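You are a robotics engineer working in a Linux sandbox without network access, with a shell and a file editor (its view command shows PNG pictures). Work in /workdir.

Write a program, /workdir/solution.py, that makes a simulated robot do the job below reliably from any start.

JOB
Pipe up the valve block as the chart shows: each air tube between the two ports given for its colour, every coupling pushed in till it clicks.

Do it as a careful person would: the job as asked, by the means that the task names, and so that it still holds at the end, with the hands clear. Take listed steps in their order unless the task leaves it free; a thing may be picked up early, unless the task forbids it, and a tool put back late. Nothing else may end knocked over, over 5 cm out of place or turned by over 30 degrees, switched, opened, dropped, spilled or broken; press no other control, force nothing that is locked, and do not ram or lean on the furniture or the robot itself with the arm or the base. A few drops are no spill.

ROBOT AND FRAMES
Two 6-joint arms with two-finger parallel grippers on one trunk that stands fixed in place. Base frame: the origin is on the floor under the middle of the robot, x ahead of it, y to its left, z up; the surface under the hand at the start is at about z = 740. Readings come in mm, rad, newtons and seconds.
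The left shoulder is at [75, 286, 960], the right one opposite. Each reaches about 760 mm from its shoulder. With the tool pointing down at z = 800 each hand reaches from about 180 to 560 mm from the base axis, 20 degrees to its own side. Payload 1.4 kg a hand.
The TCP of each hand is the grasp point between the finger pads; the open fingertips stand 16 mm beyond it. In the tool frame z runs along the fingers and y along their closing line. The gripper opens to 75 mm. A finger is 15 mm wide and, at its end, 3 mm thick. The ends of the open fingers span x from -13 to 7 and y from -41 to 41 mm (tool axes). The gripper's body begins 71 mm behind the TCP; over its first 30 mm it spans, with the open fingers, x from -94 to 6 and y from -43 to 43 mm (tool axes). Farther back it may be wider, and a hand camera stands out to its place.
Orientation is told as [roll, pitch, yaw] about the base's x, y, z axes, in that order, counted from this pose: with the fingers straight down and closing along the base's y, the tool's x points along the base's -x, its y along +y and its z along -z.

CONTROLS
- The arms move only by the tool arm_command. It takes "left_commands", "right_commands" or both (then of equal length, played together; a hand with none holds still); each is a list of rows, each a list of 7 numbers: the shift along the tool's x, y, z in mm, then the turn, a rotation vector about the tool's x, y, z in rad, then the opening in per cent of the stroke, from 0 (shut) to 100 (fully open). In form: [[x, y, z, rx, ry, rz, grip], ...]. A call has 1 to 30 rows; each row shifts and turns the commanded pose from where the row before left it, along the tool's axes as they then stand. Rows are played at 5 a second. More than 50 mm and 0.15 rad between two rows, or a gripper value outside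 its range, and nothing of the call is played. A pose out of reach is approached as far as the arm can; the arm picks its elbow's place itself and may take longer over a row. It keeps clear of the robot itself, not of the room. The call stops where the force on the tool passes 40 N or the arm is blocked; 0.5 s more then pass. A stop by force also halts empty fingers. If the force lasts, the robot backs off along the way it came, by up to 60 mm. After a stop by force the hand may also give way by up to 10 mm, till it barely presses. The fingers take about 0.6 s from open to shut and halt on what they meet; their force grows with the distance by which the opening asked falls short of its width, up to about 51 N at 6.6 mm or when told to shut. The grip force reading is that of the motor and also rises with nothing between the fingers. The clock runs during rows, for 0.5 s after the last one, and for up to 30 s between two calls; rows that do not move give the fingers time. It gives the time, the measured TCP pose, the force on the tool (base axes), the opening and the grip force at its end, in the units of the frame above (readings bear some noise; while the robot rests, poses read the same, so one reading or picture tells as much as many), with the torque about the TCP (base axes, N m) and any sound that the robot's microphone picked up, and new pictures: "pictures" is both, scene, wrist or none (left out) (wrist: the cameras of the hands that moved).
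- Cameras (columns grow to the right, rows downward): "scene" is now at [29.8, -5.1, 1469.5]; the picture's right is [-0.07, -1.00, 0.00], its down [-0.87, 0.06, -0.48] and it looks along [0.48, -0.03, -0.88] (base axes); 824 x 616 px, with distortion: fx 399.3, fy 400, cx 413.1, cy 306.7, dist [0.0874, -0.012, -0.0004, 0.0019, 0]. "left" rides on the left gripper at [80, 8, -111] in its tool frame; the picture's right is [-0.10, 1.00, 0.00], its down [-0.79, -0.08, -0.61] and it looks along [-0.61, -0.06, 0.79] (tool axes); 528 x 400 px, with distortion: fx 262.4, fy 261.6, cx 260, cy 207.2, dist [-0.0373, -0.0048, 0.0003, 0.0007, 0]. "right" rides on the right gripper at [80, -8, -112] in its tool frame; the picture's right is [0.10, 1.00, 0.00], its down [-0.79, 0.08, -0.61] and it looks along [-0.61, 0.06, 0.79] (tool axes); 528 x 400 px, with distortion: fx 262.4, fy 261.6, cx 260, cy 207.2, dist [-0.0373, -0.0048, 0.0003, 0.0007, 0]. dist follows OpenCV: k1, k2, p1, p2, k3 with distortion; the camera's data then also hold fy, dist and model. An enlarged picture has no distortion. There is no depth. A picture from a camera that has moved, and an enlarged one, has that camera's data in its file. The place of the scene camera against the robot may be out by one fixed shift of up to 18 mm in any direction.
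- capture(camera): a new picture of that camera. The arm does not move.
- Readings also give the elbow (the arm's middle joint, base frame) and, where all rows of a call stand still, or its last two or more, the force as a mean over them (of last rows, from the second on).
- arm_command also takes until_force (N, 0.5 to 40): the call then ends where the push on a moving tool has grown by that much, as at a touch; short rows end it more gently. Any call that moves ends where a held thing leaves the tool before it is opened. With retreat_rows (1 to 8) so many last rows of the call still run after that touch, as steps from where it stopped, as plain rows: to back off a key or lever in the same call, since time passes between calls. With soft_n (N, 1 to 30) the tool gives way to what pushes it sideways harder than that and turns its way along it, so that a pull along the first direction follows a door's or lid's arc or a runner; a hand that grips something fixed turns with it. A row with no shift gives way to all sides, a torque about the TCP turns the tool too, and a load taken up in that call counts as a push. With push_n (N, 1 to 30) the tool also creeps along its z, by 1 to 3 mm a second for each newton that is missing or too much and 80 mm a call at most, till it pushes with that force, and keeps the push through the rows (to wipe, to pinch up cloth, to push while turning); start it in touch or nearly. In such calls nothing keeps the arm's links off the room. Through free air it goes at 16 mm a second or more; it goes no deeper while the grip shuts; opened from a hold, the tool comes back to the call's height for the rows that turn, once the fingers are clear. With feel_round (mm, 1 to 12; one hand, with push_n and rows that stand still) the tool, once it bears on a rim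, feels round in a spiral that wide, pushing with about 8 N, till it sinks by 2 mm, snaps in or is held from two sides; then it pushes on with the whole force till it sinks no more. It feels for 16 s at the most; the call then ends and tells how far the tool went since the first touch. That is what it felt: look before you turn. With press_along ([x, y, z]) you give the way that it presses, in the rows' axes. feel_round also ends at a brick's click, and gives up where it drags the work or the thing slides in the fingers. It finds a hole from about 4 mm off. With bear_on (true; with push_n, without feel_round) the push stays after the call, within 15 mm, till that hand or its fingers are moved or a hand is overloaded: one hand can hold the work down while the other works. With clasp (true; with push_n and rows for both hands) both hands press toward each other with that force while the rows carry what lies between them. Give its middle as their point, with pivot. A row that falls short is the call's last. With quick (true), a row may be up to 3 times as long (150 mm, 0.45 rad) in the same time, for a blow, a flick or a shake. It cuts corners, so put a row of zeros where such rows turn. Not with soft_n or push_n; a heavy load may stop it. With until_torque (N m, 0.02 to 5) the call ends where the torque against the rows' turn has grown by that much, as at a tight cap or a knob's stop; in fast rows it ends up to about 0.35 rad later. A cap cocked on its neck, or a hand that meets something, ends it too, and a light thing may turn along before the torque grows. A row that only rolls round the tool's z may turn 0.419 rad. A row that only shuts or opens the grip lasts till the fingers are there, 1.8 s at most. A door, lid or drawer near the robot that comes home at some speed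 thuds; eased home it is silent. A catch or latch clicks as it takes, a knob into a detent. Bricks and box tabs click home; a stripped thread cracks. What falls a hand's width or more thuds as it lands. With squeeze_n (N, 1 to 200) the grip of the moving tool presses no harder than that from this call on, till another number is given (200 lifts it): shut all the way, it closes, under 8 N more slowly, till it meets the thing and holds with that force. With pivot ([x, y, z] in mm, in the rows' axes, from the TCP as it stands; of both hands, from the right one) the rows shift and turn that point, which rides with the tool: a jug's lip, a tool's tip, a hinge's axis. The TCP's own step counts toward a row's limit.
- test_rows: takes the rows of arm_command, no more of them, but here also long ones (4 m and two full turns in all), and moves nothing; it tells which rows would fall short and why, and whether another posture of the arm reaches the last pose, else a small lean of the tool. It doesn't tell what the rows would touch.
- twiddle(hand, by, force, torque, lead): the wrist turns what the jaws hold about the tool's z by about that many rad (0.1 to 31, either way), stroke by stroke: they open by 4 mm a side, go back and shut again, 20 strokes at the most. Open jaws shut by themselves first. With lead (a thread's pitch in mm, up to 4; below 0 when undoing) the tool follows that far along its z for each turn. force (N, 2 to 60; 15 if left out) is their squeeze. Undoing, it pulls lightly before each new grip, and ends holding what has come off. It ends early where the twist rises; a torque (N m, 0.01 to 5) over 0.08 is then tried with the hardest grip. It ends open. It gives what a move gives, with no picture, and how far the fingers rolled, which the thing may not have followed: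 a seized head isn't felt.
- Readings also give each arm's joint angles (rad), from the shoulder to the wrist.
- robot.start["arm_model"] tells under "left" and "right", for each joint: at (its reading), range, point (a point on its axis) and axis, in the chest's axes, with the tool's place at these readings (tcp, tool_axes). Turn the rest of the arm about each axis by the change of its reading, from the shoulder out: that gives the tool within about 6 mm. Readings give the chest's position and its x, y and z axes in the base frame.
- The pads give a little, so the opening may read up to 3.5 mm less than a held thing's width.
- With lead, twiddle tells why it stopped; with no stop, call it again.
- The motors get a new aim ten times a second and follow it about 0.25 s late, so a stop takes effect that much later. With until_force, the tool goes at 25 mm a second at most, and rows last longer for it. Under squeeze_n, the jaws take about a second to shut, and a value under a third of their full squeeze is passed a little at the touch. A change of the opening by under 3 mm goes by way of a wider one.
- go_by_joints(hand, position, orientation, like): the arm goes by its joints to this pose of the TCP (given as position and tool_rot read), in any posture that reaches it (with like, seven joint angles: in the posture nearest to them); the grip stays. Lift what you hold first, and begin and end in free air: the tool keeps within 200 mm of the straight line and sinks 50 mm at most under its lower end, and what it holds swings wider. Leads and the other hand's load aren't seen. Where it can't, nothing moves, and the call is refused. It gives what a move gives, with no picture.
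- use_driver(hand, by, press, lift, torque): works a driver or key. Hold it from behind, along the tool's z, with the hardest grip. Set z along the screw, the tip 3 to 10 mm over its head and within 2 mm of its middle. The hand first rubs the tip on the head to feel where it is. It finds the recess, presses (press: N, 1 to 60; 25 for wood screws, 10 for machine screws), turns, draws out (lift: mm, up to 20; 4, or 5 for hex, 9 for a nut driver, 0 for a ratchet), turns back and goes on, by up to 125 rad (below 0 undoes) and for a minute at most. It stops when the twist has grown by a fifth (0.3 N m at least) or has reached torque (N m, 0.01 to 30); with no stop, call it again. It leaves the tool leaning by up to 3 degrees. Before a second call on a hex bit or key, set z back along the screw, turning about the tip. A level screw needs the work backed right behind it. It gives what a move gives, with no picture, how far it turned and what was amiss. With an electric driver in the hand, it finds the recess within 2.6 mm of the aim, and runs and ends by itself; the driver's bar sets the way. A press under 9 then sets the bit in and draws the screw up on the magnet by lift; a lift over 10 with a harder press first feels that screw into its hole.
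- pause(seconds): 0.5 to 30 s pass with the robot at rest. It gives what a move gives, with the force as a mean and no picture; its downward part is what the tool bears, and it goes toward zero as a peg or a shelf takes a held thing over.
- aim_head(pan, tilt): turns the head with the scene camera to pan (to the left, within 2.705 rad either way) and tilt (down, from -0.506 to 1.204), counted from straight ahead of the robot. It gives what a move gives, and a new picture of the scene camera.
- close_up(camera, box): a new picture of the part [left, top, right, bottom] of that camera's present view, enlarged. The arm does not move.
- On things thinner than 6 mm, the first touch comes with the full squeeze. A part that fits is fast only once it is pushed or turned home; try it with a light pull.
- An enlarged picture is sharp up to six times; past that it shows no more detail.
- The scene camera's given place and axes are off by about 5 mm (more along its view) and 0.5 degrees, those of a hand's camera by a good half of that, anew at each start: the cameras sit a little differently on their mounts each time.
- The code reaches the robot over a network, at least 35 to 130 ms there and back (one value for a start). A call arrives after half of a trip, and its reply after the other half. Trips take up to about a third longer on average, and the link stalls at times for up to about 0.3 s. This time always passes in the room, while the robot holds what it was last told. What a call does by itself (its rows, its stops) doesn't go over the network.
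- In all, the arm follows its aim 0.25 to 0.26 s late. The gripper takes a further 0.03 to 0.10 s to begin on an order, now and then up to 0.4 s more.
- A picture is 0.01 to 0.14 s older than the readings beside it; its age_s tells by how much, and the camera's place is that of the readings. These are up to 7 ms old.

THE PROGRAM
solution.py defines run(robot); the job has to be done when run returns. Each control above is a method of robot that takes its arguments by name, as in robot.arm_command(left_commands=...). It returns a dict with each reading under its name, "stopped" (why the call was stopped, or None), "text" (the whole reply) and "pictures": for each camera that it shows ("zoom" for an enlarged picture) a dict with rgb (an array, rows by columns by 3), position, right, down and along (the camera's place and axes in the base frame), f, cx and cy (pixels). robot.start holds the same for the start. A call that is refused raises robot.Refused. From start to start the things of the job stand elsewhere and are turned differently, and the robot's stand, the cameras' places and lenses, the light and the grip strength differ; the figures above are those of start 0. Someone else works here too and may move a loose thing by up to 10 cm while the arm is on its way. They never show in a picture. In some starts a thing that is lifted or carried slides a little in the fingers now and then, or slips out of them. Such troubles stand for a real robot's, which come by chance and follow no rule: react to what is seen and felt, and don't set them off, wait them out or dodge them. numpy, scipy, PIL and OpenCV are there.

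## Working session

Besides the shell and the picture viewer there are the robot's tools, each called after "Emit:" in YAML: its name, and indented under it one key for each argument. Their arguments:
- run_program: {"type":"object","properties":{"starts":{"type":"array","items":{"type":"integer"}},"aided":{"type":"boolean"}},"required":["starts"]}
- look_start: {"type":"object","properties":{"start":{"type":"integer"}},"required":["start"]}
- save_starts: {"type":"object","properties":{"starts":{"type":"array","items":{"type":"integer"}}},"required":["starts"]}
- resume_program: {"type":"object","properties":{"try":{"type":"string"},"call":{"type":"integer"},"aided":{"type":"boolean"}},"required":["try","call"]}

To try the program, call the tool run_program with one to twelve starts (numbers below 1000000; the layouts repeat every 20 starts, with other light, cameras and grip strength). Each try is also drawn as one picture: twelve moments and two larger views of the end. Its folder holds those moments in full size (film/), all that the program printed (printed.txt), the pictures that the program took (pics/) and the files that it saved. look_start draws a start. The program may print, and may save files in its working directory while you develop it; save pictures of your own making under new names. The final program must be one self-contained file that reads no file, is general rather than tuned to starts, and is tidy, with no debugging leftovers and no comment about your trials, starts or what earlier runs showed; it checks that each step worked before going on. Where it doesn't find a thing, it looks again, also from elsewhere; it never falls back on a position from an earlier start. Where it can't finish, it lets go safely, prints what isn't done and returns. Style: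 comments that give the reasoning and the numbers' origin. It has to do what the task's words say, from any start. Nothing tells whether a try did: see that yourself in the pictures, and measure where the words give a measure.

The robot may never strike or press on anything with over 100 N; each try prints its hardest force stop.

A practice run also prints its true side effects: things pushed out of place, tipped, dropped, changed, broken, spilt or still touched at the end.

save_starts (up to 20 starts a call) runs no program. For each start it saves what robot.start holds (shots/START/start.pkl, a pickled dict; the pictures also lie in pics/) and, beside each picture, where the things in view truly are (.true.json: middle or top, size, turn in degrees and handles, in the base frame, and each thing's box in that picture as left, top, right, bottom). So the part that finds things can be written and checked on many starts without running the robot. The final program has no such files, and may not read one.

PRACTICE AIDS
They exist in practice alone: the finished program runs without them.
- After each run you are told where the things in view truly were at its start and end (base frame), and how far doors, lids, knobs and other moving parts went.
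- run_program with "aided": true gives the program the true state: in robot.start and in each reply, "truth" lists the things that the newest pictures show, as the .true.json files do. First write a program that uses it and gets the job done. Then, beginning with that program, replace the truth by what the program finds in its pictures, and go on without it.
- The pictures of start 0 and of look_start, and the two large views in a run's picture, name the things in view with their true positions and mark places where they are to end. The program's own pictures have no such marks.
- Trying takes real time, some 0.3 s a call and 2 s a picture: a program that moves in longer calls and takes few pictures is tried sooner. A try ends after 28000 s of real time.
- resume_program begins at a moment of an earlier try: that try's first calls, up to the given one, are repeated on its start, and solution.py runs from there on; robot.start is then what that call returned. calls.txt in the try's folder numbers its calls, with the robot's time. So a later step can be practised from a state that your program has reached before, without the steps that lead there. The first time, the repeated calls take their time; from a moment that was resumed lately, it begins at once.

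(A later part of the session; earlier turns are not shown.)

```bash
cd /workdir && cat src/3_arm.py
```

```text
# ---------------------------------------------------------------- arms

TOOL_DOWN = np.diag([-1.0, 1.0, -1.0])
STROKE = 75.0
FINGERTIP = np.array([6.0, 1.7, 16.0])  # its corner in the tool frame; y counts from the pad
# A finger is a wedge whose front edge stands 47 degrees off the tool's z.  At this lean
# that edge clears the block's top edge with the coupling home, and the camera the table.
LEAN = 40 * DEG
HAND_AHEAD, _, HAND_UP = turn([0, -LEAN, 0]) @ TOOL_DOWN
# The fingertips reach this far past a coupling's axis, which leaves them 2 mm over the table.
GRIP_DEPTH = 5.0
GRIP = Axis(FINGERTIP * [1, 0, 1] + GRIP_DEPTH * HAND_UP, HAND_AHEAD)
# A tube is pinched with the fingers upright and their tips on the table.
PINCH = Axis(np.array([0, 0, FINGERTIP[2] - TUBE_RADIUS]), np.array([-1.0, 0, 0]))
JOINTS = [0, 1, 3, 4, 5, 6]  # the third of the seven readings stands for no joint
# N mm for each rad that a joint falls short of its aim, from how the arm yields to a push.
JOINT_STIFFNESS = np.array([80, 80, 80, 10, 10, 10]) * 1e3


def finger_solids(gap, margin=0.0):
    """The corners of the convex pieces of both fingers, in the tool frame."""
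    # Sections as (z, front edge's x, thickness); the rear edge is straight at x = 7.
    sections = ((16 + margin, -6, 3.4), (-8, -31, 11), (-50, -76, 27), (-71, -98, 27))
    return [np.array([(x, side * y, z) for z, front, thickness in pair
                      for x in (front - margin, 7 + margin)
                      for y in (gap / 2 - margin, gap / 2 + thickness + margin)])
            for side in (-1, 1) for pair in zip(sections, sections[1:])]


def hand_points(gap):
    """Points that fill the fingers, the gripper's body and the camera, in the tool frame."""
    boxes = (((-94, 6), (-50, 50), (-71, -120)), ((10, 98), (-26, 26), (-94, -130)))
    solids = finger_solids(gap) + [np.array([(x, y, z) for z in zs for x in xs for y in ys])
                                   for xs, ys, zs in boxes]
    blend = np.linspace([1, 0], [0, 1], 7)
    return np.vstack([np.einsum("ai,bj,ck,ijkd->abcd", blend, blend, blend,
                                solid.reshape(2, 2, 2, 3)).reshape(-1, 3) for solid in solids])


class Chain:
    """An arm's kinematics as its readings have them."""

    def __init__(self, start, side):
        model = {key: np.array(value) for key, value in start["arm_model"][side].items()}
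        chest = Pose(np.array(start["chest position"]), np.array(start["chest axes"]).T)
        self.at = model["at"][JOINTS]
        self.points = to_world(chest, model["point"][JOINTS])
        self.axes = unit(model["axis"][JOINTS] @ chest.axes.T)
        self.tool = Pose(to_world(chest, model["tcp"]),
                         turn(rotvec(chest.axes @ model["tool_axes"].T)))
        self.lowest, self.highest = model["range"][JOINTS].T + [[0.04], [-0.04]]
        self.highest[2] -= 0.15  # a quite straight elbow cannot be steered

    def forward(self, joints):
        """The tool's pose, and how it shifts and turns with each joint."""
        rotation, shift = np.eye(3), np.zeros(3)
        axes, points = [], []
        for axis, point, angle in zip(self.axes, self.points, joints - self.at):
            axes.append(rotation @ axis)
            points.append(rotation @ point + shift)
            rotation = rotation @ turn(axis * angle)
            shift = points[-1] - rotation @ point
        pose = Pose(rotation @ self.tool.position + shift, rotation @ self.tool.axes)
        return pose, np.hstack([np.cross(axes, pose.position - points), axes]).T

    def solve(self, pose, joints=None):
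        """The joint angles for a pose, elbow up and whatever their limits, or None."""
        if joints is None:
            wrist = to_world(pose, (-44, 0, -166))
            bearing = heading_of(wrist - self.points[0])
            heading = heading_of(pose.axes @ HAND_AHEAD)
            roll = (bearing - heading + np.pi) % (2 * np.pi) - np.pi
            way = self.axes[0, 2]  # the two arms count their turns in opposite ways
            joints = np.array([way * bearing, 0.5, 1.5, 0.6, np.pi / 2, way * roll])
        for _ in range(20):
            reached, slopes = self.forward(joints)
            miss = np.append(pose.position - reached.position, rotvec(pose.axes @ reached.axes.T))
            step = np.linalg.lstsq(slopes, miss, rcond=None)[0]
            joints = joints + step / max(1, np.abs(step).max() / 0.4)
            if np.abs(step).max() < 1e-3:
                return joints
        return None


class Misreading:
    """Learns how the hand truly lies against its reading (a Kalman filter).

    The error is taken to be made of the joints' zero points, a shift of the world, a shift
    of the tool, and a rest (play and sag) that holds only near where it was last seen.
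    """

    REST = np.array([2.5] * 3 + [0.8 * DEG] * 3)

    def __init__(self):
        sigma = np.concatenate([np.array([0.7, 1, 1, 2.5, 2.5, 2.5]) * DEG, [8] * 6, self.REST])
        self.state, self.covariance = np.zeros(18), np.diag(sigma ** 2)
        self.last_joints = np.zeros(6)

    @staticmethod
    def effects(read, slopes):
        shifts = np.vstack([np.hstack([np.eye(3), read.axes]), np.zeros((3, 6))])
        return np.hstack([slopes, shifts, np.eye(6)])

    def error(self, read, slopes):
        error = self.effects(read, slopes) @ self.state
        return error[:3], turn(error[3:])

    def true_pose(self, read, slopes):
        shift, rotation = self.error(read, slopes)
        return Pose(read.position + shift, rotation @ read.axes)

    def learn(self, joints, read, slopes, sightings):
        """sightings: (point in the tool frame, the same in the world, covariance)."""
        keep = np.exp(-np.linalg.norm(joints - self.last_joints) / 0.8)
        fade = np.append(np.ones(12), np.full(6, keep))
        covariance = self.covariance * np.outer(fade, fade)
        covariance[12:, 12:] += np.diag((1.02 - keep ** 2) * self.REST ** 2)
        prior, prior_weight = self.state * fade, np.linalg.inv(covariance)
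        effects = self.effects(read, slopes)
        for _ in range(3):  # the turns are too large for one linear step
            pose = self.true_pose(read, slopes)
            weight, pull = prior_weight.copy(), prior_weight @ (prior - self.state)
            for seen, known, noise in sightings:
                moves = effects[:3] + np.cross(effects[3:].T, pose.axes @ seen).T
                weight += moves.T @ np.linalg.solve(noise, moves)
                pull += moves.T @ np.linalg.solve(noise, known - to_world(pose, seen))
            self.state = self.state + np.linalg.solve(weight, pull)
        self.covariance, self.last_joints = np.linalg.inv(weight), joints


class Arm:
    """An arm with its hand and camera.  Its goals tell where the held coupling is to be."""

    def __init__(self, robot, side):
        self.robot, self.side = robot, side
        self.outward = 1 if side == "left" else -1
        self.chain = Chain(robot.start, side)
        self.misreading = Misreading()
        self.take_readings(robot.start)
        self.aim = self.read  # the commanded pose, from which rows count
        self.lag = np.zeros(6)  # how far friction and weight keep the joints from their aim
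        self.opening = STROKE
        self.held = GRIP  # in the tool frame
        self.camera = Camera(robot, side)
        eye = camera_pose(self.camera.first_picture)
        self.mount = Pose(to_local(self.read, eye.position), self.read.axes.T @ eye.axes)

    def take_readings(self, reply):
        rotation = Rotation.from_euler("xyz", reply[f"{self.side}_tool_rot"]).as_matrix()
        self.read = Pose(np.array(reply[f"{self.side}_position"]), rotation @ TOOL_DOWN)
        # The pose is read more finely than the angles, so these are worked back from it.
        rough = np.array(reply[f"{self.side}_joint angles"])[JOINTS]
        fine = self.chain.solve(self.read, rough)
        self.joints = rough if fine is None else fine
        self.gap = reply[f"{self.side}_finger_gap"]

    @property
    def pose(self):
        return self.misreading.true_pose(*self.chain.forward(self.joints))

    @property
    def place(self):
        """The goal at which the hand now stands."""
        pose = self.pose
        ahead = pose.axes @ self.held.ahead
        _, left, up = pose.axes[:, 1] @ frame_along(ahead)
        return Axis(to_world(pose, self.held.point), ahead, np.arctan2(up, left))

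    def pose_for(self, goal):
        axes = (frame_along(goal.ahead) @ turn([goal.roll, 0, 0])
                @ frame_along(self.held.ahead, HAND_UP).T)
        return Pose(goal.point - axes @ self.held.point, axes)

    def joints_for(self, goal, spare=0.0):
        """The readings at which the hand is truly at a goal; None if it is out of reach."""
        pose = self.pose_for(goal)
        joints = self.chain.solve(pose)
        # The error depends on the posture, which in turn depends a little on the error.
        for _ in range(3):
            near = self.joints if joints is None else joints
            shift, rotation = self.misreading.error(*self.chain.forward(near))
            joints = self.chain.solve(Pose(pose.position - shift, rotation.T @ pose.axes), joints)
            if joints is None:
                return None
        room = np.minimum(joints - self.chain.lowest, self.chain.highest - joints)
        # Near full stretch the elbow turns much for a little reach.
        return joints if (room >= spare * np.array([1, 1, 3, 1, 1, 1])).all() else None

    def reaches(self, *goals):
        """Whether goals are in reach with enough to spare for corrections."""
        return all(self.joints_for(goal, 0.08) is not None for goal in goals)

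    def play(self, postures):
        """Aim at one posture in each row; returns what was heard."""
        rows = []
        for joints in postures:
            pose = self.chain.forward(joints)[0]
            shift, twist = pose.position - self.aim.position, rotvec(self.aim.axes.T @ pose.axes)
            parts = 1 + int(max(np.linalg.norm(shift) / 49, np.linalg.norm(twist) / 0.147))
            for part in range(parts):
                step = shift @ self.aim.axes @ turn(twist * part / parts)
                rows.append([*(np.append(step, twist) / parts).tolist(),
                             100 * self.opening / STROKE])
            self.aim = pose
        heard = ""
        for first in range(0, len(rows), 30):
            reply = self.robot.arm_command(**{f"{self.side}_commands": rows[first:first + 30]})
            self.take_readings(reply)
            heard += str(reply.get("heard") or "")
            if reply["stopped"]:
                self.aim = self.read  # a stop takes the command back to where the hand is
                raise Setback(f"the {self.side} arm stopped: {reply['stopped']}")
        return heard

    def move(self, *goals, speed=150.0):
        """Go through goals by the joints, easing in and out; speed is the mean, in mm/s."""
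        postures = [self.joints_for(goal) for goal in goals]
        if any(joints is None for joints in postures):
            raise Setback(f"out of the {self.side} arm's reach")
        first = self.chain.solve(self.aim, self.joints)
        postures = np.array([self.joints if first is None else first,
                             *(np.array(postures) + self.lag)])
        # A turn counts by how far it swings the camera, 140 mm from the fingers.
        legs = [np.linalg.norm(self.chain.forward((a + b) / 2)[1] @ (b - a) * np.repeat([1, 140], 3))
                for a, b in zip(postures, postures[1:])]
        run = np.append(0, np.cumsum(legs))
        count = 1 + int(run[-1] / speed * 5)
        eased = run[-1] * (1 - np.cos(np.pi * np.arange(1, count + 1) / count)) / 2
        self.play(np.column_stack([np.interp(eased, run, angles) for angles in postures.T]))

    def settle(self, goal, tolerance, ahead=0.0, speed=60.0):
        """Go to a goal and make up for friction till a point so far ahead is on it."""
        self.move(goal, speed=speed)
        joints = self.joints_for(goal)
        for _ in range(10):
            miss = shifted(goal, ahead).point - shifted(self.place, ahead).point
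            miss = np.linalg.norm(miss @ frame_along(goal.ahead) * [0.5, 1, 1])
            if miss < tolerance:
                return
            self.lag = np.clip(self.lag + 0.7 * (joints - self.joints), -0.04, 0.04)
            self.play([joints + self.lag])
        if miss > tolerance + 2:
            self.lag = np.zeros(6)
            raise Setback(f"something is in the {self.side} hand's way")

    def set_opening(self, opening):
        self.opening = opening
        self.play([self.chain.solve(self.aim, self.joints)] * 3)

    def press(self, goal, forces):
        """Push along a goal's axis with one force in each row; returns what was heard.

        The wrist is much softer than the arm, so aiming straight past the port would cock
        the coupling.  Each joint is aimed past by just what its share of the push needs.
        """
        joints = self.joints_for(goal)
        if joints is None:
            raise Setback(f"out of the {self.side} arm's reach")
        lever = goal.point - self.pose_for(goal).position
        torques = np.append(goal.ahead, np.cross(lever, goal.ahead)) @ self.chain.forward(joints)[1]
        return self.play([joints + self.lag + force * torques / JOINT_STIFFNESS for force in forces])

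    def look(self, points, margin):
        """A close-up, and a map of what the fingers hide in it."""
        pose = self.pose
        eye = Pose(to_world(pose, self.mount.position), pose.axes @ self.mount.axes)
        view = self.camera.look(eye, points, margin)
        return view, view.cover(to_world(pose, solid) for solid in finger_solids(self.gap, 0.3))

    def learn(self, view, pairs, along=4.0, across=0.25):
        """Correct the hand's pose by points of a view: (where seen, where it is known to be)."""
        pose = self.pose
        sightings = [(to_local(pose, seen), known, spread(unit(seen - view.origin), along, across))
                     for seen, known in pairs]
        self.misreading.learn(self.joints, *self.chain.forward(self.joints), sightings)

    def fingertips(self):
        half = self.gap / 2 + FINGERTIP[1]
        return np.array([(FINGERTIP[0], side * half, FINGERTIP[2]) for side in (-1, 1)])

    def locate_camera(self, views):
        """Find the camera's place on the hand by the fingertips; tells whether that worked.

        The views differ only in what is behind the fingers, which are dark in all of them.
        """
        view = views[-1]
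        view.origin, view.axes = self.mount
        dark = np.max([each.value for each in views], axis=0) < 0.58
        dark = cv2.morphologyEx(dark.astype(np.uint8), cv2.MORPH_OPEN, np.ones((5, 5)))
        _, labels, stats, _ = cv2.connectedComponentsWithStats(dark)
        tips, found = self.fingertips(), []
        scale = view.scale(tips[0])
        pixels = np.argwhere(dark & (stats[labels, cv2.CC_STAT_AREA] > 40 * scale ** 2))[:, ::-1]
        for tip in tips:
            near = pixels[np.linalg.norm(pixels - view.project(tip), axis=1) < 12 * scale]
            if not len(near):
                return False
            out = near @ unit(view.project(tip * [1, 0, 1] + [1, 0, 0]) - view.project(tip * [1, 0, 1]))
            found.append(near[out > out.max() - 0.25 * scale].mean(axis=0))
        fit = least_squares(lambda shift: (view.project(tips - shift) - found).ravel() / scale,
                            np.zeros(3))
        if np.abs(fit.fun).max() > 0.8 or np.linalg.norm(fit.x) > 11:
            return False
        self.mount = Pose(self.mount.position + fit.x, self.mount.axes)
        return True
```

```bash
cd /workdir && cat src/4_job.py
```

```text
# ---------------------------------------------------------------- the job

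NEAR_EDGE = 250.0  # the table's front edge, in x
TRAVEL_Z = TABLE_Z + 160  # the fingertips pass over the block's knobs
# Held by its middle, a tube lets its pins hang this far down.
HANG = 180.0
HOVER = 60.0
# 6 mm to spare on either side of a coupling, and still clear of one in the next port.
APPROACH_GAP = 26.0
HELD_GAP = (10.0, 15.5)  # a body of 14 mm, less what the pads give
ROLLS = np.array([0, 7, -7, 14, -14, 21, -21, 28, -28]) * DEG


class Job:
    def __init__(self, robot):
        self.robot = robot
        self.arms = [Arm(robot, "left"), Arm(robot, "right")]
        self.head = Camera(robot, "scene")
        self.head_pose, self.head_error = None, np.zeros(3)
        self.block = self.chart = None
        self.wanted = {}  # colour: its two ports
        self.plugged = set()  # ports

    # ------------------------------------------------------------ getting ready

    def aim_head(self, pan=0.0, tilt=1.0):
        self.robot.aim_head(pan=pan, tilt=tilt)
        self.head_pose = camera_pose(self.robot.capture(camera="scene")["pictures"]["scene"])

    def look(self, points, margin):
        pose = Pose(self.head_pose.position + self.head_error, self.head_pose.axes)
        return self.head.look(pose, np.array(points, float), margin)

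    def parking(self, arm):
        """Fingers down beside the table's front corner, out of the head camera's way."""
        return Axis(np.array([250.0, 470 * arm.outward, 990]), turn([0, LEAN, 0])[:, 0])

    def find_fixtures(self):
        across = np.array([0, 320.0, 0])
        for pan, tilt, ahead in ((0, 1.0, 510), (0.15, 0.95, 430), (-0.15, 0.9, 600), (0, 0.85, 510)):
            self.aim_head(pan, tilt)
            near = np.array([ahead, 0, PORT_Z])
            view = self.look([near - across, near + across], 0)
            row = find_port_row(view, near, unit(across), 10)
            if not row:
                continue
            middle, heading = place_row(view, row, near, 1)
            # The camera's place is least sure along its view; the row's height settles that.
            lift = (PORT_Z - middle[2]) * UP
            self.head_error += lift
            self.block = Fixture(middle + lift, heading, BLOCK_BOXES)
            near = self.block.world((260, 0, 140))
            view = self.look([near - across, near + across], 70)
            row = find_chart_row(view, near)
            self.wanted = read_chart(view, row) if row else {}
            if self.wanted:
                self.chart = Fixture(*place_row(view, row, near, CHART_SCALE), CHART_BOXES)
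                return
        raise Setback("the block or its chart was not found")

    def calibrate(self, arm):
        """Find the camera's place on the hand, then the hand's errors by the row of ports."""
        views = []
        for step in range(6):
            parking = self.parking(arm)
            arm.move(parking._replace(point=parking.point + step * np.array([10, -45 * arm.outward, 0])))
            views.append(arm.look(to_world(arm.pose, arm.fingertips()), 14)[0])
            if len(views) >= 3 and arm.locate_camera(views):
                break
        else:
            raise Setback(f"the {arm.side} camera does not see its fingers")
        learnt = 0
        for left, heading in ((60, 0), (170, -25), (40, 20), (110, 0), (20, 0), (120, -15)):
            goal = Axis(self.block.world((-105, left * arm.outward, 125)),
                        turn(heading * arm.outward * DEG * UP) @ self.block.inward)
            arm.move(goal)
            aimed = left * arm.outward + 235 * np.tan(heading * arm.outward * DEG)
            near = self.block.world((0, aimed, 0))
            view, _ = arm.look([near - 190 * self.block.left, near + 190 * self.block.left], 0)
            row = find_port_row(view, near, self.block.left, 7)
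            if row:
                ports = self.block.port(list(row))
                distances = np.linalg.norm(ports - view.origin, axis=1, keepdims=True)
                seen = view.origin + view.rays(np.array(list(row.values()))) * distances
                arm.learn(view, zip(seen, ports), along=50.0, across=0.8)
                learnt += 1
            if learnt == 3:
                return
        if not learnt:
            raise Setback(f"the {arm.side} camera does not find the ports")

    # ------------------------------------------------------------ planning

    def plug_boxes(self):
        return [np.array([(-37, PORT_LEFT[port] - 8, -8), (0, PORT_LEFT[port] + 8, 8)])
                for port in self.plugged]

    def obstacles(self):
        plugs = Fixture(self.block.middle, heading_of(self.block.inward), self.plug_boxes())
        return self.block.corners() + self.chart.corners() + plugs.corners()

    def clearance(self, arm, goal, gap):
        points = to_world(arm.pose_for(goal), hand_points(gap))
        return min(self.block.clearance(points, self.plug_boxes()), self.chart.clearance(points))

    def survey(self, colour):
        """A tube's loose couplings, its own points, and a tree of the other tubes' points."""
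        ports = self.wanted[colour]
        count = len(set(ports) - self.plugged)
        middle = self.block.port(ports)[:, 1].mean()
        outward = np.sign(middle - self.block.middle[1])
        found, own, clutter = [], [], [np.zeros((1, 3))]
        for centre in (middle + 150 * outward, 400 * outward, -250 * outward):
            low, high = (NEAR_EDGE - 30, centre - 330), (780, centre + 330)
            view = self.look([(*low, TABLE_Z), (*high, TABLE_Z), (low[0], high[1], TABLE_Z)], 0)
            hidden = view.cover(self.obstacles())
            for other in HUES:
                (own if other == colour else clutter).append(tube_points(view, other, low, high, hidden))
            for score, spot in spot_couplings(view, colour, low, high, np.arange(36) * 10 * DEG,
                                              hidden, count + 1):
                coupling, share = fit_coupling(view, colour, spot, UP, (3, 3, 0.3, 0.02, 0.2))
                if score > 0.42 and all(np.linalg.norm(coupling.point - other.point) > 12
                                        for _, other in found):
                    found.append((score + share, coupling))
            if len(found) >= count:
                break
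        found.sort(key=lambda item: -item[0])
        return [coupling for _, coupling in found[:count]], np.vstack(own), cKDTree(np.vstack(clutter))

    def plan_grip(self, arm, axis):
        """The least slanted grip that the arm reaches with room for the hand, or None."""
        # A tube, unlike a coupling, need not lie square in the fingers.
        pitches = np.array([0, 15, -15, 30, 42] if arm.held is PINCH else [0]) * DEG
        for roll, pitch in product(ROLLS[:5] if arm.held is PINCH else ROLLS, pitches):
            grip = Axis(axis.point, axis.ahead * np.cos(pitch) + UP * np.sin(pitch), roll)
            if (arm.reaches(grip, shifted(grip, up=HOVER))
                    and min(self.clearance(arm, shifted(grip, up=up), APPROACH_GAP) for up in (0, HOVER)) > 6):
                return grip
        return None

    def plan_port(self, arm, port):
        """The goal with the pin's tip at a port's mouth, or None if it is out of reach."""
        for roll in ROLLS[:5]:
            mouth = shifted(Axis(self.block.port(port), self.block.inward, roll), -PIN_TIP)
            if arm.reaches(shifted(mouth, 15), shifted(mouth, -55, 45)):
                return mouth
        return None

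    def plan_bed(self, colour, clutter):
        """Where to lay a tube: the middle between its couplings, which face the block."""
        lefts = PORT_LEFT[self.wanted[colour]]
        # Slanting inward a little, as the wrist turns no farther.
        ahead = turn(-np.sign(lefts.mean()) * 25 * DEG * UP) @ self.block.inward
        depth, aside = np.mgrid[75:126:10, -150:151:10].reshape(2, -1)
        beds = self.block.world(np.column_stack([-depth, lefts.mean() + aside,
                                                 np.full(len(depth), LYING_Z - PORT_Z)]))
        room = np.min([clutter.query(beds + frame_along(ahead) @ (along, left, 0))[0]
                       for along in (-15, 15) for left in (-27, 27)], axis=0)
        cost = np.maximum(40 - room, 0) ** 2 / 10 + 0.1 * np.abs(aside) + 0.3 * (depth - 75)
        return Axis(beds[cost.argmin()], ahead)

    def plan_pinch(self, couplings, points, clutter, bed):
        """The best (arm, pinch, the hand's heading at the bed) to move a tube, or None."""
        if not couplings or not len(points):
            return None
        lengths = lengths_along(points, [shifted(each, BODY[-1][0]).point for each in couplings])
        costs = np.abs(lengths - TUBE_LENGTH / 2 - 10) + 4 * np.maximum(20 - clutter.query(points)[0], 0)
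        for index in np.argsort(costs)[:240:8]:
            if costs[index] > 130:
                break
            tube = tube_axis(points, points[index])
            for arm in sorted(self.arms, key=lambda arm: -arm.outward * tube.point[1]):
                arm.held = PINCH
                across = arm.outward * np.cross(UP, bed.ahead)
                for way in sorted((1, -1), key=lambda way: -way * tube.ahead @ (across + [1, 0, 0])):
                    pinch = self.plan_grip(arm, Axis(tube.point, way * tube.ahead))
                    if pinch:
                        return arm, pinch, across
        return None

    def plan(self, colour, couplings, clutter):
        """The best (arm, grip, port) for the tube's next end, or None if it lies badly."""
        ports = [port for port in self.wanted[colour] if port not in self.plugged]
        options = []
        for port, coupling, arm in product(ports, couplings, self.arms):
            cost = 3 * max(25 - clutter.query(coupling.point)[0], 0)
            cost += 0.05 * np.linalg.norm(coupling.point - arm.chain.points[0])
            if len(ports) == 2:
                # The end left lying swings round to point away from the port; it has to lie
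                # so near to the block that a hand can still take it from behind.
                others = [other for other in couplings if other is not coupling]
                if not others or others[0].ahead @ self.block.inward < 0.3:
                    continue
                depth, left, _ = self.block.local(others[0].point)
                if not -160 < depth < -35 or abs(left - PORT_LEFT[port]) > 270:
                    continue
                # Else this end's tube would come to lie over the other coupling.
                cost += 200 * ((left - PORT_LEFT[port]) * (PORT_LEFT[ports].mean() - PORT_LEFT[port]) < 0)
                cost += 100 * ((left - PORT_LEFT[port]) * (left - self.block.local(coupling.point)[1]) < 0)
                cost += 2 * max(70 - abs(left - PORT_LEFT[port]), 0) + 0.1 * abs(PORT_LEFT[port])
            arm.held = GRIP
            mouth, grip = self.plan_port(arm, port), self.plan_grip(arm, coupling)
            if mouth and grip:
                options.append((cost + 2 * (abs(grip.roll) + abs(mouth.roll)) / DEG, (arm, grip, port)))
        return min(options, key=lambda option: option[0])[1] if options else None

    def within_reach(self, arm, goal):
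        """A goal in free air, rolled and if need be drawn toward the shoulder to be reached."""
        home = arm.chain.points[0] + [330, 0, 0]
        for share in np.arange(0, 1.01, 0.1):
            point = goal.point + share * (home - goal.point) * [1, 1, 0]
            for roll in (goal.roll, *ROLLS[[0, 3, 4, 7, 8]]):
                if arm.reaches(Axis(point, goal.ahead, roll)):
                    return Axis(point, goal.ahead, roll)
        raise Setback(f"out of the {arm.side} arm's reach")

    def overhead(self, arm, goal):
        return self.within_reach(arm, shifted(goal, up=max(TRAVEL_Z - goal.point[2], 0)))

    # ------------------------------------------------------------ picking up

    def sight(self, arm, colour, guess, window):
        """Find a lying coupling with the hand's camera, within a window (mm) of a guess."""
        view, fingers = arm.look(guess.point, window + 16)
        headings = heading_of(guess.ahead) + np.arange(-4, 5) * 6 * DEG
        spots = spot_couplings(view, colour, guess.point[:2] - window, guess.point[:2] + window,
                               headings, fingers, 2)
        fits = [fit_coupling(view, colour, start, UP, (8, 3, 5, 6 * DEG, 10 * DEG), fingers)
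                for start in (guess, *(spot for _, spot in spots))]
        coupling, share = max(fits, key=lambda fit: fit[1] - np.linalg.norm(fit[0].point - guess.point) / 200)
        if share < 0.5:
            raise Setback(f"the {colour} coupling is not where it was seen")
        return coupling

    def pick(self, arm, colour, grip):
        arm.opening = APPROACH_GAP
        arm.move(self.overhead(arm, grip), shifted(grip, up=HOVER), speed=200)
        grip = self.sight(arm, colour, grip, 28)
        arm.settle(shifted(grip, up=20), 2.0)
        grip = self.sight(arm, colour, grip, 8)
        # Rolled, the lower of the open fingers would meet the table first.
        short = max((APPROACH_GAP / 2 + 2) * abs(np.sin(grip.roll)) - 1.5, 0)
        arm.settle(shifted(grip, up=short + 3), 1.0)
        arm.move(shifted(grip, up=short))
        arm.set_opening(0.0)
        self.check_hold(arm, colour)
        arm.move(shifted(grip, up=25), shifted(grip, up=HOVER), speed=80)
        self.check_hold(arm, colour)
        self.measure_hold(arm, colour, *arm.look(arm.place.point, 18))

    def check_hold(self, arm, colour):
        if not HELD_GAP[0] < arm.gap < HELD_GAP[1]:
            raise Setback(f"the {colour} coupling is not in the fingers")

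    def measure_hold(self, arm, colour, view, fingers):
        """See how the coupling sits.  The pads keep it centred, but it may slide between them."""
        pose = arm.pose
        starts = [(0, 0, up, pitch * DEG, 0) for up, pitch in ((0, 0), (-2, 0), (2, 0), (0, 5), (0, -6))]
        seen, share = fit_coupling(view, colour, arm.place, pose.axes @ HAND_UP,
                                   (2.5, 0.3, 2, 5 * DEG, 0.7 * DEG), fingers, starts)
        if share < 0.35:
            raise Setback(f"the {colour} coupling sits badly in the fingers")
        arm.held = Axis(to_local(pose, seen.point), seen.ahead @ pose.axes)

    def lay_out(self, arm, colour, pinch, across, bed):
        """Lift a tube by its middle, and lay it down drawing back, so that its ends trail."""
        def check():
            if arm.gap < 0.8:
                raise Setback(f"the {colour} tube is not in the fingers")

        def aloft(point, ahead, height):
            return self.within_reach(arm, Axis(np.append(point[:2], TABLE_Z + height), ahead))

        arm.opening = APPROACH_GAP
        arm.move(self.overhead(arm, pinch), shifted(pinch, up=30), speed=200)
        view, fingers = arm.look(pinch.point, 40)
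        points = tube_points(view, colour, pinch.point[:2] - 30, pinch.point[:2] + 30, fingers)
        if len(points) < 20:
            raise Setback(f"the {colour} tube is not where it was seen")
        pinch = pinch._replace(point=tube_axis(points, pinch.point).point)
        arm.settle(shifted(pinch, up=14), 2.0)
        for up in range(6, -20, -4):
            before = arm.place.point[2]
            arm.move(shifted(pinch, up=up), speed=25)
            if before - arm.place.point[2] < 1.5:
                break
        arm.set_opening(0.0)
        check()
        height = HANG + 70
        depth, left, _ = self.block.local(pinch.point)
        path = [shifted(pinch, up=30), aloft(pinch.point, pinch.ahead, height)]
        if depth > -70:  # the hanging ends have to go round the block's end
            path.append(aloft(self.block.world((-70, np.sign(left) * max(abs(left), 300), 0)), pinch.ahead, height))
        arm.move(*path, speed=110)
        check()
        tips = shifted(bed, PIN_TIP).point
        arm.move(aloft(tips - 25 * bed.ahead, across, height), speed=80)
        check()
        arm.move(aloft(tips, across, HANG + 15),
                 *(aloft(tips - HANG * np.cos(angle) * bed.ahead, across, HANG * np.sin(angle))
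                   for angle in np.array([75, 55, 35, 10]) * DEG), speed=80)

    # ------------------------------------------------------------ plugging

    def sight_ports(self, arm, colour, port, reach, hold=True):
        """Look at the held coupling and at the free ports within reach (mm) of its own."""
        ports = [other for other in range(12) if other not in self.plugged
                 and abs(PORT_LEFT[other] - PORT_LEFT[port]) <= reach]
        view, fingers = arm.look([arm.place.point, *self.block.port(ports)], 18)
        self.check_hold(arm, colour)
        if hold:
            self.measure_hold(arm, colour, *arm.look(arm.place.point, 18))
        held = arm.place
        shell = held.point + 1.05 * rings(SLEEVE + BODY) @ frame_along(held.ahead).T
        hidden = np.maximum(fingers, view.cover([shell]))
        fits = fit_ports(view, self.block.port(ports), self.block.frame, hidden)
        pairs = [(seen, self.block.port(other)) for other, (seen, share) in zip(ports, fits) if share > 0.25]
        if pairs:
            arm.learn(view, pairs)
        return bool(pairs)

    def plug(self, arm, colour, port):
        mouth = self.plan_port(arm, port)
        if not mouth:
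            raise Setback(f"port {PORT_NAMES[port]} is out of reach")
        home = shifted(mouth, PIN_TIP - SLEEVE[0][0])
        for force in (22, 26, 28):
            # From above the row shows under the fingers; from in front the port between them.
            arm.move(shifted(mouth, -45, 55), speed=90)
            self.sight_ports(arm, colour, port, 90, False)
            arm.move(shifted(mouth, -40, 10), speed=90)
            for ahead, up in ((-22, -4), (-10, -6)):
                arm.settle(shifted(mouth, ahead, up), 1.5, PIN_TIP)
                seen = self.sight_ports(arm, colour, port, 50)
            if not seen:
                continue
            arm.settle(shifted(mouth, -5), 0.6, PIN_TIP)
            arm.move(shifted(mouth, 2), speed=10)
            arm.press(shifted(mouth, 4), (1, 2, 4, 6, 6))
            if (arm.place.point - mouth.point) @ mouth.ahead > 1.0:
                heard = arm.press(home, [*np.arange(force, 7, -4)[::-1], force, *np.arange(force - 5, 0, -5), 0])
                arm.press(home, (-2, -4, -6, -6))
                if heard and (arm.place.point - mouth.point) @ mouth.ahead > 2:
                    arm.press(home, (-3, 0))
                    self.plugged.add(port)
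                    return
            arm.press(shifted(mouth, -3), (0,))
            arm.move(shifted(mouth, -25), speed=40)
        raise Setback(f"the {colour} coupling did not click into port {PORT_NAMES[port]}")

    def withdraw(self, arm):
        """Let go, rise clear and park."""
        if arm.opening < APPROACH_GAP:
            arm.set_opening(APPROACH_GAP)
        place = arm.place
        if place.point[2] < TRAVEL_Z:
            arm.move(self.within_reach(arm, shifted(place, -5, 30)), speed=60)
        arm.held = GRIP
        arm.move(self.overhead(arm, shifted(arm.place, -15)), self.parking(arm), speed=220)

    def put_down(self, arm):
        place = arm.place
        depth, left, _ = self.block.local(place.point)
        goal = Axis(self.block.world((-100, left, LYING_Z + 3 - PORT_Z)), self.block.inward)
        arm.move(self.within_reach(arm, shifted(goal, up=max(place.point[2] - LYING_Z, 60))),
                 self.within_reach(arm, shifted(goal, up=40)), self.within_reach(arm, goal), speed=80)

    def plug_one_end(self, colour):
        couplings, points, clutter = self.survey(colour)
        plan = self.plan(colour, couplings, clutter)
        if not plan:
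            bed = self.plan_bed(colour, clutter)
            plan = self.plugged.isdisjoint(self.wanted[colour]) and self.plan_pinch(couplings, points, clutter, bed)
            if not plan:
                raise Setback(f"no {colour} coupling can be taken")
            arm, pinch, across = plan
            try:
                self.lay_out(arm, colour, pinch, across, bed)
            except Setback as setback:
                print(f"{colour}: {setback}")
            self.withdraw(arm)
            return
        arm, grip, port = plan
        try:
            self.pick(arm, colour, grip)
            self.plug(arm, colour, port)
            print(f"{colour}: clicked into port {PORT_NAMES[port]}")
        except Setback as setback:
            print(f"{colour}: {setback}")
            if arm.opening == 0 and arm.gap > 2:
                self.put_down(arm)
        self.withdraw(arm)

    def work(self):
        for arm in self.arms:
            arm.move(self.parking(arm), speed=200)
        self.find_fixtures()
        for arm in self.arms:
            self.calibrate(arm)
            arm.move(self.parking(arm), speed=220)
        # From the middle outward, so that there is always free table on a tube's outer side.
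        for colour in sorted(self.wanted, key=lambda each: np.abs(PORT_LEFT[self.wanted[each]]).max()):
            for _ in range(5):
                if not self.plugged.issuperset(self.wanted[colour]):
                    try:
                        self.plug_one_end(colour)
                    except Setback as setback:
                        print(f"{colour}: {setback}")


def run(robot):
    Job(robot).work()
```

```bash
cd /workdir && cat dev/debug.py dev/ov.py dev/sub.py dev/util.py dev/mont.py; ls runs/016_start10 runs/016_start10/film; cat runs/016_start10/printed.txt | head -60
```

```text
# ======================= DEV ONLY
import pickle as _pk, time as _t, traceback as _tb
np.set_printoptions(precision=1,suppress=True,linewidth=200)
_D={'n':0,'call':0,'clock':0,'log':open('log.txt','w'),'rec':[]}
def _log(*a): print(f"[{_D['call']} {_D['clock']:.0f}s]",*a,file=_D['log'],flush=True)
_print=print
def print(*a,**k):
    if 'file' not in k: _log('##',*a)
    if 'file' in k or 'clicked into' not in str(a[0]): _print(*a,**k)
def _ax(a): return f"{a.point} h{heading_of(a.ahead)/DEG:.1f} p{np.arcsin(a.ahead[2])/DEG:.1f} r{a.roll/DEG:.0f}"
class _R:
    def __init__(s,r): s._r=r;s.start=r.start;s.Refused=r.Refused
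    def __getattr__(s,n):
        f=getattr(s._r,n)
        def g(**k):
            r=f(**k);_D['call']+=1;_D['clock']=r.get('clock') or _D['clock'];_D['last']=r
            if r.get('heard') or r.get('stopped'): _log('HEARD',r.get('heard'),'STOP',r.get('stopped'))
            return r
        return g
def _wrap(o,name,after=None,before=None):
    f=o[name] if isinstance(o,dict) else getattr(o,name)
    def g(*a,**k):
        b=before(*a,**k) if before else None
        r=f(*a,**k)
        if after: after(r,b,*a,**k)
        return r
    if isinstance(o,dict): o[name]=g
    else: setattr(o,name,g)
def _vinit(r,b,v,picture,origin,axes):
    v.n=_D['call'];v.im=None
    _pk.dump(dict(jpg=cv2.imencode('.png',picture['rgb'])[1],f=picture['f'],cx=picture['cx'],cy=picture['cy'],origin=origin,axes=axes),open(f'v{v.n:04d}.pkl','wb')) if False else None
    _D['rec'].append(('view',v.n,origin,axes,picture['f'],picture['cx'],picture['cy'],np.array(picture['position']),cv2.imencode('.jpg',picture['rgb'],[1,96,cv2.IMWRITE_JPEG_SAMPLING_FACTOR,cv2.IMWRITE_JPEG_SAMPLING_FACTOR_444])[1]))
_wrap(View,'__init__',_vinit)
def _fc(r,b,view,colour,guess,up,sigma,hidden=None,starts=None):
    _D['rec'].append(('coupling',view.n,colour,tuple(guess),up,tuple(r[0]),r[1]))
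_wrap(globals(),'fit_coupling',_fc)
def _fp(r,b,view,guesses,frame,hidden):
    _log('  ports',[f"{(s-g)@frame}{q:.2f}" for (s,q),g in zip(r,guesses)])
    _D['rec'].append(('ports',view.n,guesses,frame,r))
_wrap(globals(),'fit_ports',_fp)
_wrap(Arm,'look',lambda r,b,a,*k:_D['rec'].append(('hand',r[0].n,a.side,tuple(a.pose),a.gap)))
def _learn(r,b,a,*k,**kw):
    s,R=a.misreading.error(*a.chain.forward(a.joints))
    _log('  learn',a.side,'moved',a.pose.position-b.position,rotvec(a.pose.axes@b.axes.T)/DEG,'err',s,rotvec(R)/DEG)
_wrap(Arm,'learn',_learn,lambda a,*k,**kw:a.pose)
_wrap(Misreading,'learn',lambda r,b,m,j,read,sl,si:_D['rec'].append(('learn',_D['call'],id(m),j,tuple(read),sl,si)))
_wrap(Arm,'locate_camera',lambda r,b,a,v:_log('mount',a.side,r,a.mount.position-b),lambda a,v:a.mount.position)
_wrap(Arm,'settle',lambda r,b,a,g,t,ahead=0,**k:_log('  settle',_D['call']-b,(shifted(a.place,ahead).point-shifted(g,ahead).point)@frame_along(g.ahead)),lambda *a,**k:_D['call'])
_wrap(Arm,'press',lambda r,b,a,g,f:_log('  press',max(f,key=abs),'tip',_D['job'].block.local(shifted(a.place,PIN_TIP).point)-_D['job'].block.local(g.point)*[0,1,1],_ax(a.place).split(']')[1],'F',_D['last'][a.side+'_ft_force'],a.gap,r))
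_wrap(Arm,'set_opening',lambda r,b,a,o:_log('  opening',o,a.gap,_ax(a.place)))
_wrap(Job,'find_fixtures',lambda r,b,j:(_D.update(job=j),_log('block',j.block.middle,heading_of(j.block.inward)/DEG,j.head_error,'chart',j.chart.middle,j.wanted)))
_wrap(Job,'survey',lambda r,b,j,c,*k:_log('survey',c,[_ax(a)+f' L{j.block.local(a.point)[:2]}' for a in r[0]]))
_wrap(Job,'plan',lambda r,b,j,*k:_log('plan',r and (r[0].side,_ax(r[1]),PORT_NAMES[r[2]]),f'{_t.process_time()-b:.1f}s'),lambda *a:_t.process_time())
def _share(): return [x for x in _D['rec'] if x[0]=='coupling' and x[1]==_D['call']]
_wrap(Job,'sight',lambda r,b,j,a,c,g,w:_log('  sight',_ax(r),'d',(r.point-g.point)@frame_along(g.ahead),[round(float(x[-1]),2) for x in _share()]))
def _mh(r,b,j,a,*k):
    F=frame_along(HAND_AHEAD,HAND_UP);d=a.held.ahead@F
    _log('  held',(a.held.point-GRIP.point)@F,'yaw,pitch',d[1:]/DEG,'tip',(shifted(a.held,30).point-shifted(GRIP,30).point)@F,[round(float(x[-1]),2) for x in _share()],a.gap)
_wrap(Job,'measure_hold',_mh)
_wrap(Job,'plan_pinch',lambda r,b,j,c,p,cl,bed:_log('pinch',r and (r[0].side,_ax(r[1])),'bed',j.block.local(bed.point),f'{_t.process_time()-b:.1f}s'),lambda *a:_t.process_time())
_wrap(Job,'lay_out',lambda r,b,j,a,*k:_log('  laid',a.gap,_ax(a.place)))
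_run=run
def run(robot):
    try: _run(_R(robot))
    except Exception: _log(_tb.format_exc());raise
    finally:
        _pk.dump(_D['rec'],open('rec.pkl','wb'))
        _print('plugged',len(_D['job'].plugged) if 'job' in _D else None,'cpu',round(_t.process_time()))
from util import *
import vis as S
class Run:
    def __init__(s,name):
        s.d=sorted(glob.glob(f'/workdir/runs/{name}'))[-1];s.rec=pickle.load(open(s.d+'/rec.pkl','rb'));s.js=None
    def get(s,kind,n): return [r for r in s.rec if r[0]==kind and r[1]==n]
    def view(s,n):
        _,_,o,ax,f,cx,cy,pos,*j=s.get('view',n)[0]
        if j: rgb=cv2.imdecode(j[0],1)
        else:
            s.js=s.js or {p:json.load(open(p)) for p in glob.glob(s.d+'/pics/*zoom.json')}
            p=min(s.js,key=lambda p:abs(s.js[p]['f']-f)+abs(s.js[p]['cx']-cx)+abs(s.js[p]['cy']-cy)+np.abs(s.js[p]['position']-pos).sum()+1e-4*abs(int(os.path.basename(p).split('_')[0])-n));rgb=load(p[:-5])['rgb']
        v=S.View(dict(rgb=rgb,f=f,cx=cx,cy=cy),o,ax);v.n=n;h=s.get('hand',n);v.fingers=None
        if h: v.pose=S.Pose(*h[0][3]);v.gap=h[0][4];v.fingers=v.cover(S.to_world(v.pose,x) for x in S.finger_solids(v.gap,0.3))
        return v
    def draw(s,n,gamma=1):
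        n=min((r[1] for r in s.rec if r[0]=="view"),key=lambda k:abs(k-n))
        v=s.view(n);im=(255*(show(v)/255.)**gamma).astype('uint8')
        if v.fingers is not None: cv2.drawContours(im,cv2.findContours(v.fingers.astype('uint8'),0,1)[0],-1,(255,255,0))
        C=s.get('coupling',n)
        for r in C if v.fingers is None else sorted(C,key=lambda r:r[6])[-1:]: draw_coupling(S,im,v,S.Axis(*r[5]))
        for r in s.get('ports',n):
            for p,q in r[4]:
                for u in v.project(p+S.hexagon_edges()[0][::3]@r[3].T): cv2.circle(im,tuple(np.round(u).astype(int)),1,(0,0,255),-1)
        for r in s.get('marks',n):
            for u in v.project(r[2]): cv2.circle(im,tuple(np.round(u).astype(int)),2,(255,0,255),-1)
        cv2.putText(im,str(n),(5,25),0,.8,(0,255,255),2);return im
if __name__=='__main__':
    os.system('rm -f /tmp/a.png')
    ims=[];cols,w,g=3,528,0.8
    for a in sys.argv[1:]:
        if 'start' in a: R=Run(a)
        elif a[0]=='c': cols=int(a[1:])
        elif a[0]=='w': w=int(a[1:])
        elif a[0]=='g': g=float(a[1:])
        else: ims.append(R.draw(int(a),g))
    cv2.imwrite('/tmp/a.png',mont(ims,min(cols,len(ims)),w))
def sub(path,pairs):
    s=open(path).read()
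    for a,b in pairs:
        if isinstance(a,tuple):
            i=s.index(a[0]);j=s.index(a[1],i) if a[1] else len(s);s=s[:i]+b+s[j:]
        else:
            assert a in s,a;s=s.replace(a,b)
    open(path,'w').write(s)
import json,cv2,numpy as np,pickle,glob,os,sys
sys.path.insert(0,'/workdir'); sys.path.insert(0,'/workdir/dev')
from mont import mont
np.set_printoptions(precision=2,suppress=True,linewidth=170)
def load(p):
    p=p.replace('.png','')
    d=json.load(open(p+'.json')); d={k:(np.array(v,float) if isinstance(v,list) else v) for k,v in d.items()}
    d['rgb']=cv2.imread(p+'.png')[:,:,::-1].copy(); return d
def ray(d,u,v): return d['along']+d['right']*(u-d['cx'])/d['f']+d['down']*(v-d['cy'])/d['f']
def hit(d,u,v,z):
    r=ray(d,u,v); return d['position']+r*(z-d['position'][2])/r[2]
def hitp(d,u,v,p,n):
    r=ray(d,u,v); return d['position']+r*((p-d['position'])@n)/(r@n)
def truth(i):
    T={}
    for c in ('scene','left','right'):
        for t in json.load(open(f'/workdir/shots/{i%20}/pics/000_{c}.true.json'))['things']:
            if 'coupling' in t['name']: T[tuple(t['centre'])]=t
    return list(T.values())
def show(view,k=1): 
    im=np.clip(view.rgb[:,:,::-1]*170,0,255).astype('uint8')
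    return cv2.resize(im,None,fx=k,fy=k,interpolation=cv2.INTER_CUBIC) if k!=1 else im.copy()
def draw_coupling(S,im,view,ax,k=1,col=(255,0,255)):
    F=S.frame_along(ax.ahead,np.array([0.01,0.02,1.]))
    for prof in (S.SLEEVE+S.BODY,((S.PIN_TIP,1),(S.PIN_TIP-2,2.5))):
        uv=(view.project(ax.point+S.rings(prof)@F.T)+.5)*k-.5
        cv2.polylines(im,[cv2.convexHull(np.round(uv*16).astype('int32'))],True,col,1,cv2.LINE_AA,4)
#!/usr/bin/env python3
"""mont.py out cols width files..."""
import sys,cv2,numpy as np,os
def mont(ims,cols,w,labels=None):
    out=[]
    h=int(max(i.shape[0]*w/i.shape[1] for i in ims))+1
    for k,i in enumerate(ims):
        if i.ndim==2: i=cv2.cvtColor(i,cv2.COLOR_GRAY2BGR)
        i=cv2.resize(i,(w,int(i.shape[0]*w/i.shape[1])),interpolation=cv2.INTER_AREA)
        c=np.zeros((h,w,3),np.uint8); c[:i.shape[0]]=i
        if labels: cv2.putText(c,labels[k],(3,14),0,0.45,(0,255,255),1)
        out.append(c)
    while len(out)%cols: out.append(np.zeros_like(out[0]))
    return np.vstack([np.hstack(out[j:j+cols]) for j in range(0,len(out),cols)])
if __name__=='__main__':
    fs=sys.argv[4:]
    cv2.imwrite(sys.argv[1],mont([cv2.imread(f) for f in fs],int(sys.argv[2]),int(sys.argv[3]),[os.path.basename(f) for f in fs]))
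runs/016_start10:
calls.txt
film
film.png
log.txt
pics
printed.txt
rec.pkl
solution.py

runs/016_start10/film:
00_0s.png
01_33s.png
02_68s.png
03_92s.png
04_132s.png
05_195s.png
06_283s.png
07_392s.png
08_538s.png
09_633s.png
10_744s.png
11_845s.png
green: the green tube is not in the fingers
green: the green tube is not in the fingers
green: the green tube is not in the fingers
green: the green tube is not in the fingers
green: the green tube is not in the fingers
black: the black tube is not where it was seen
black: the left arm stopped: stopped in row 4 (left hand): the arm was blocked; the commanded pose is now the measured one
black: the black tube is not in the fingers
black: the black tube is not in the fingers
black: the black tube is not in the fingers
black: the black tube is not in the fingers
red: the red coupling did not click into port F
red: the red coupling did not click into port F
red: the red coupling did not click into port F
plugged 8 cpu 50
```

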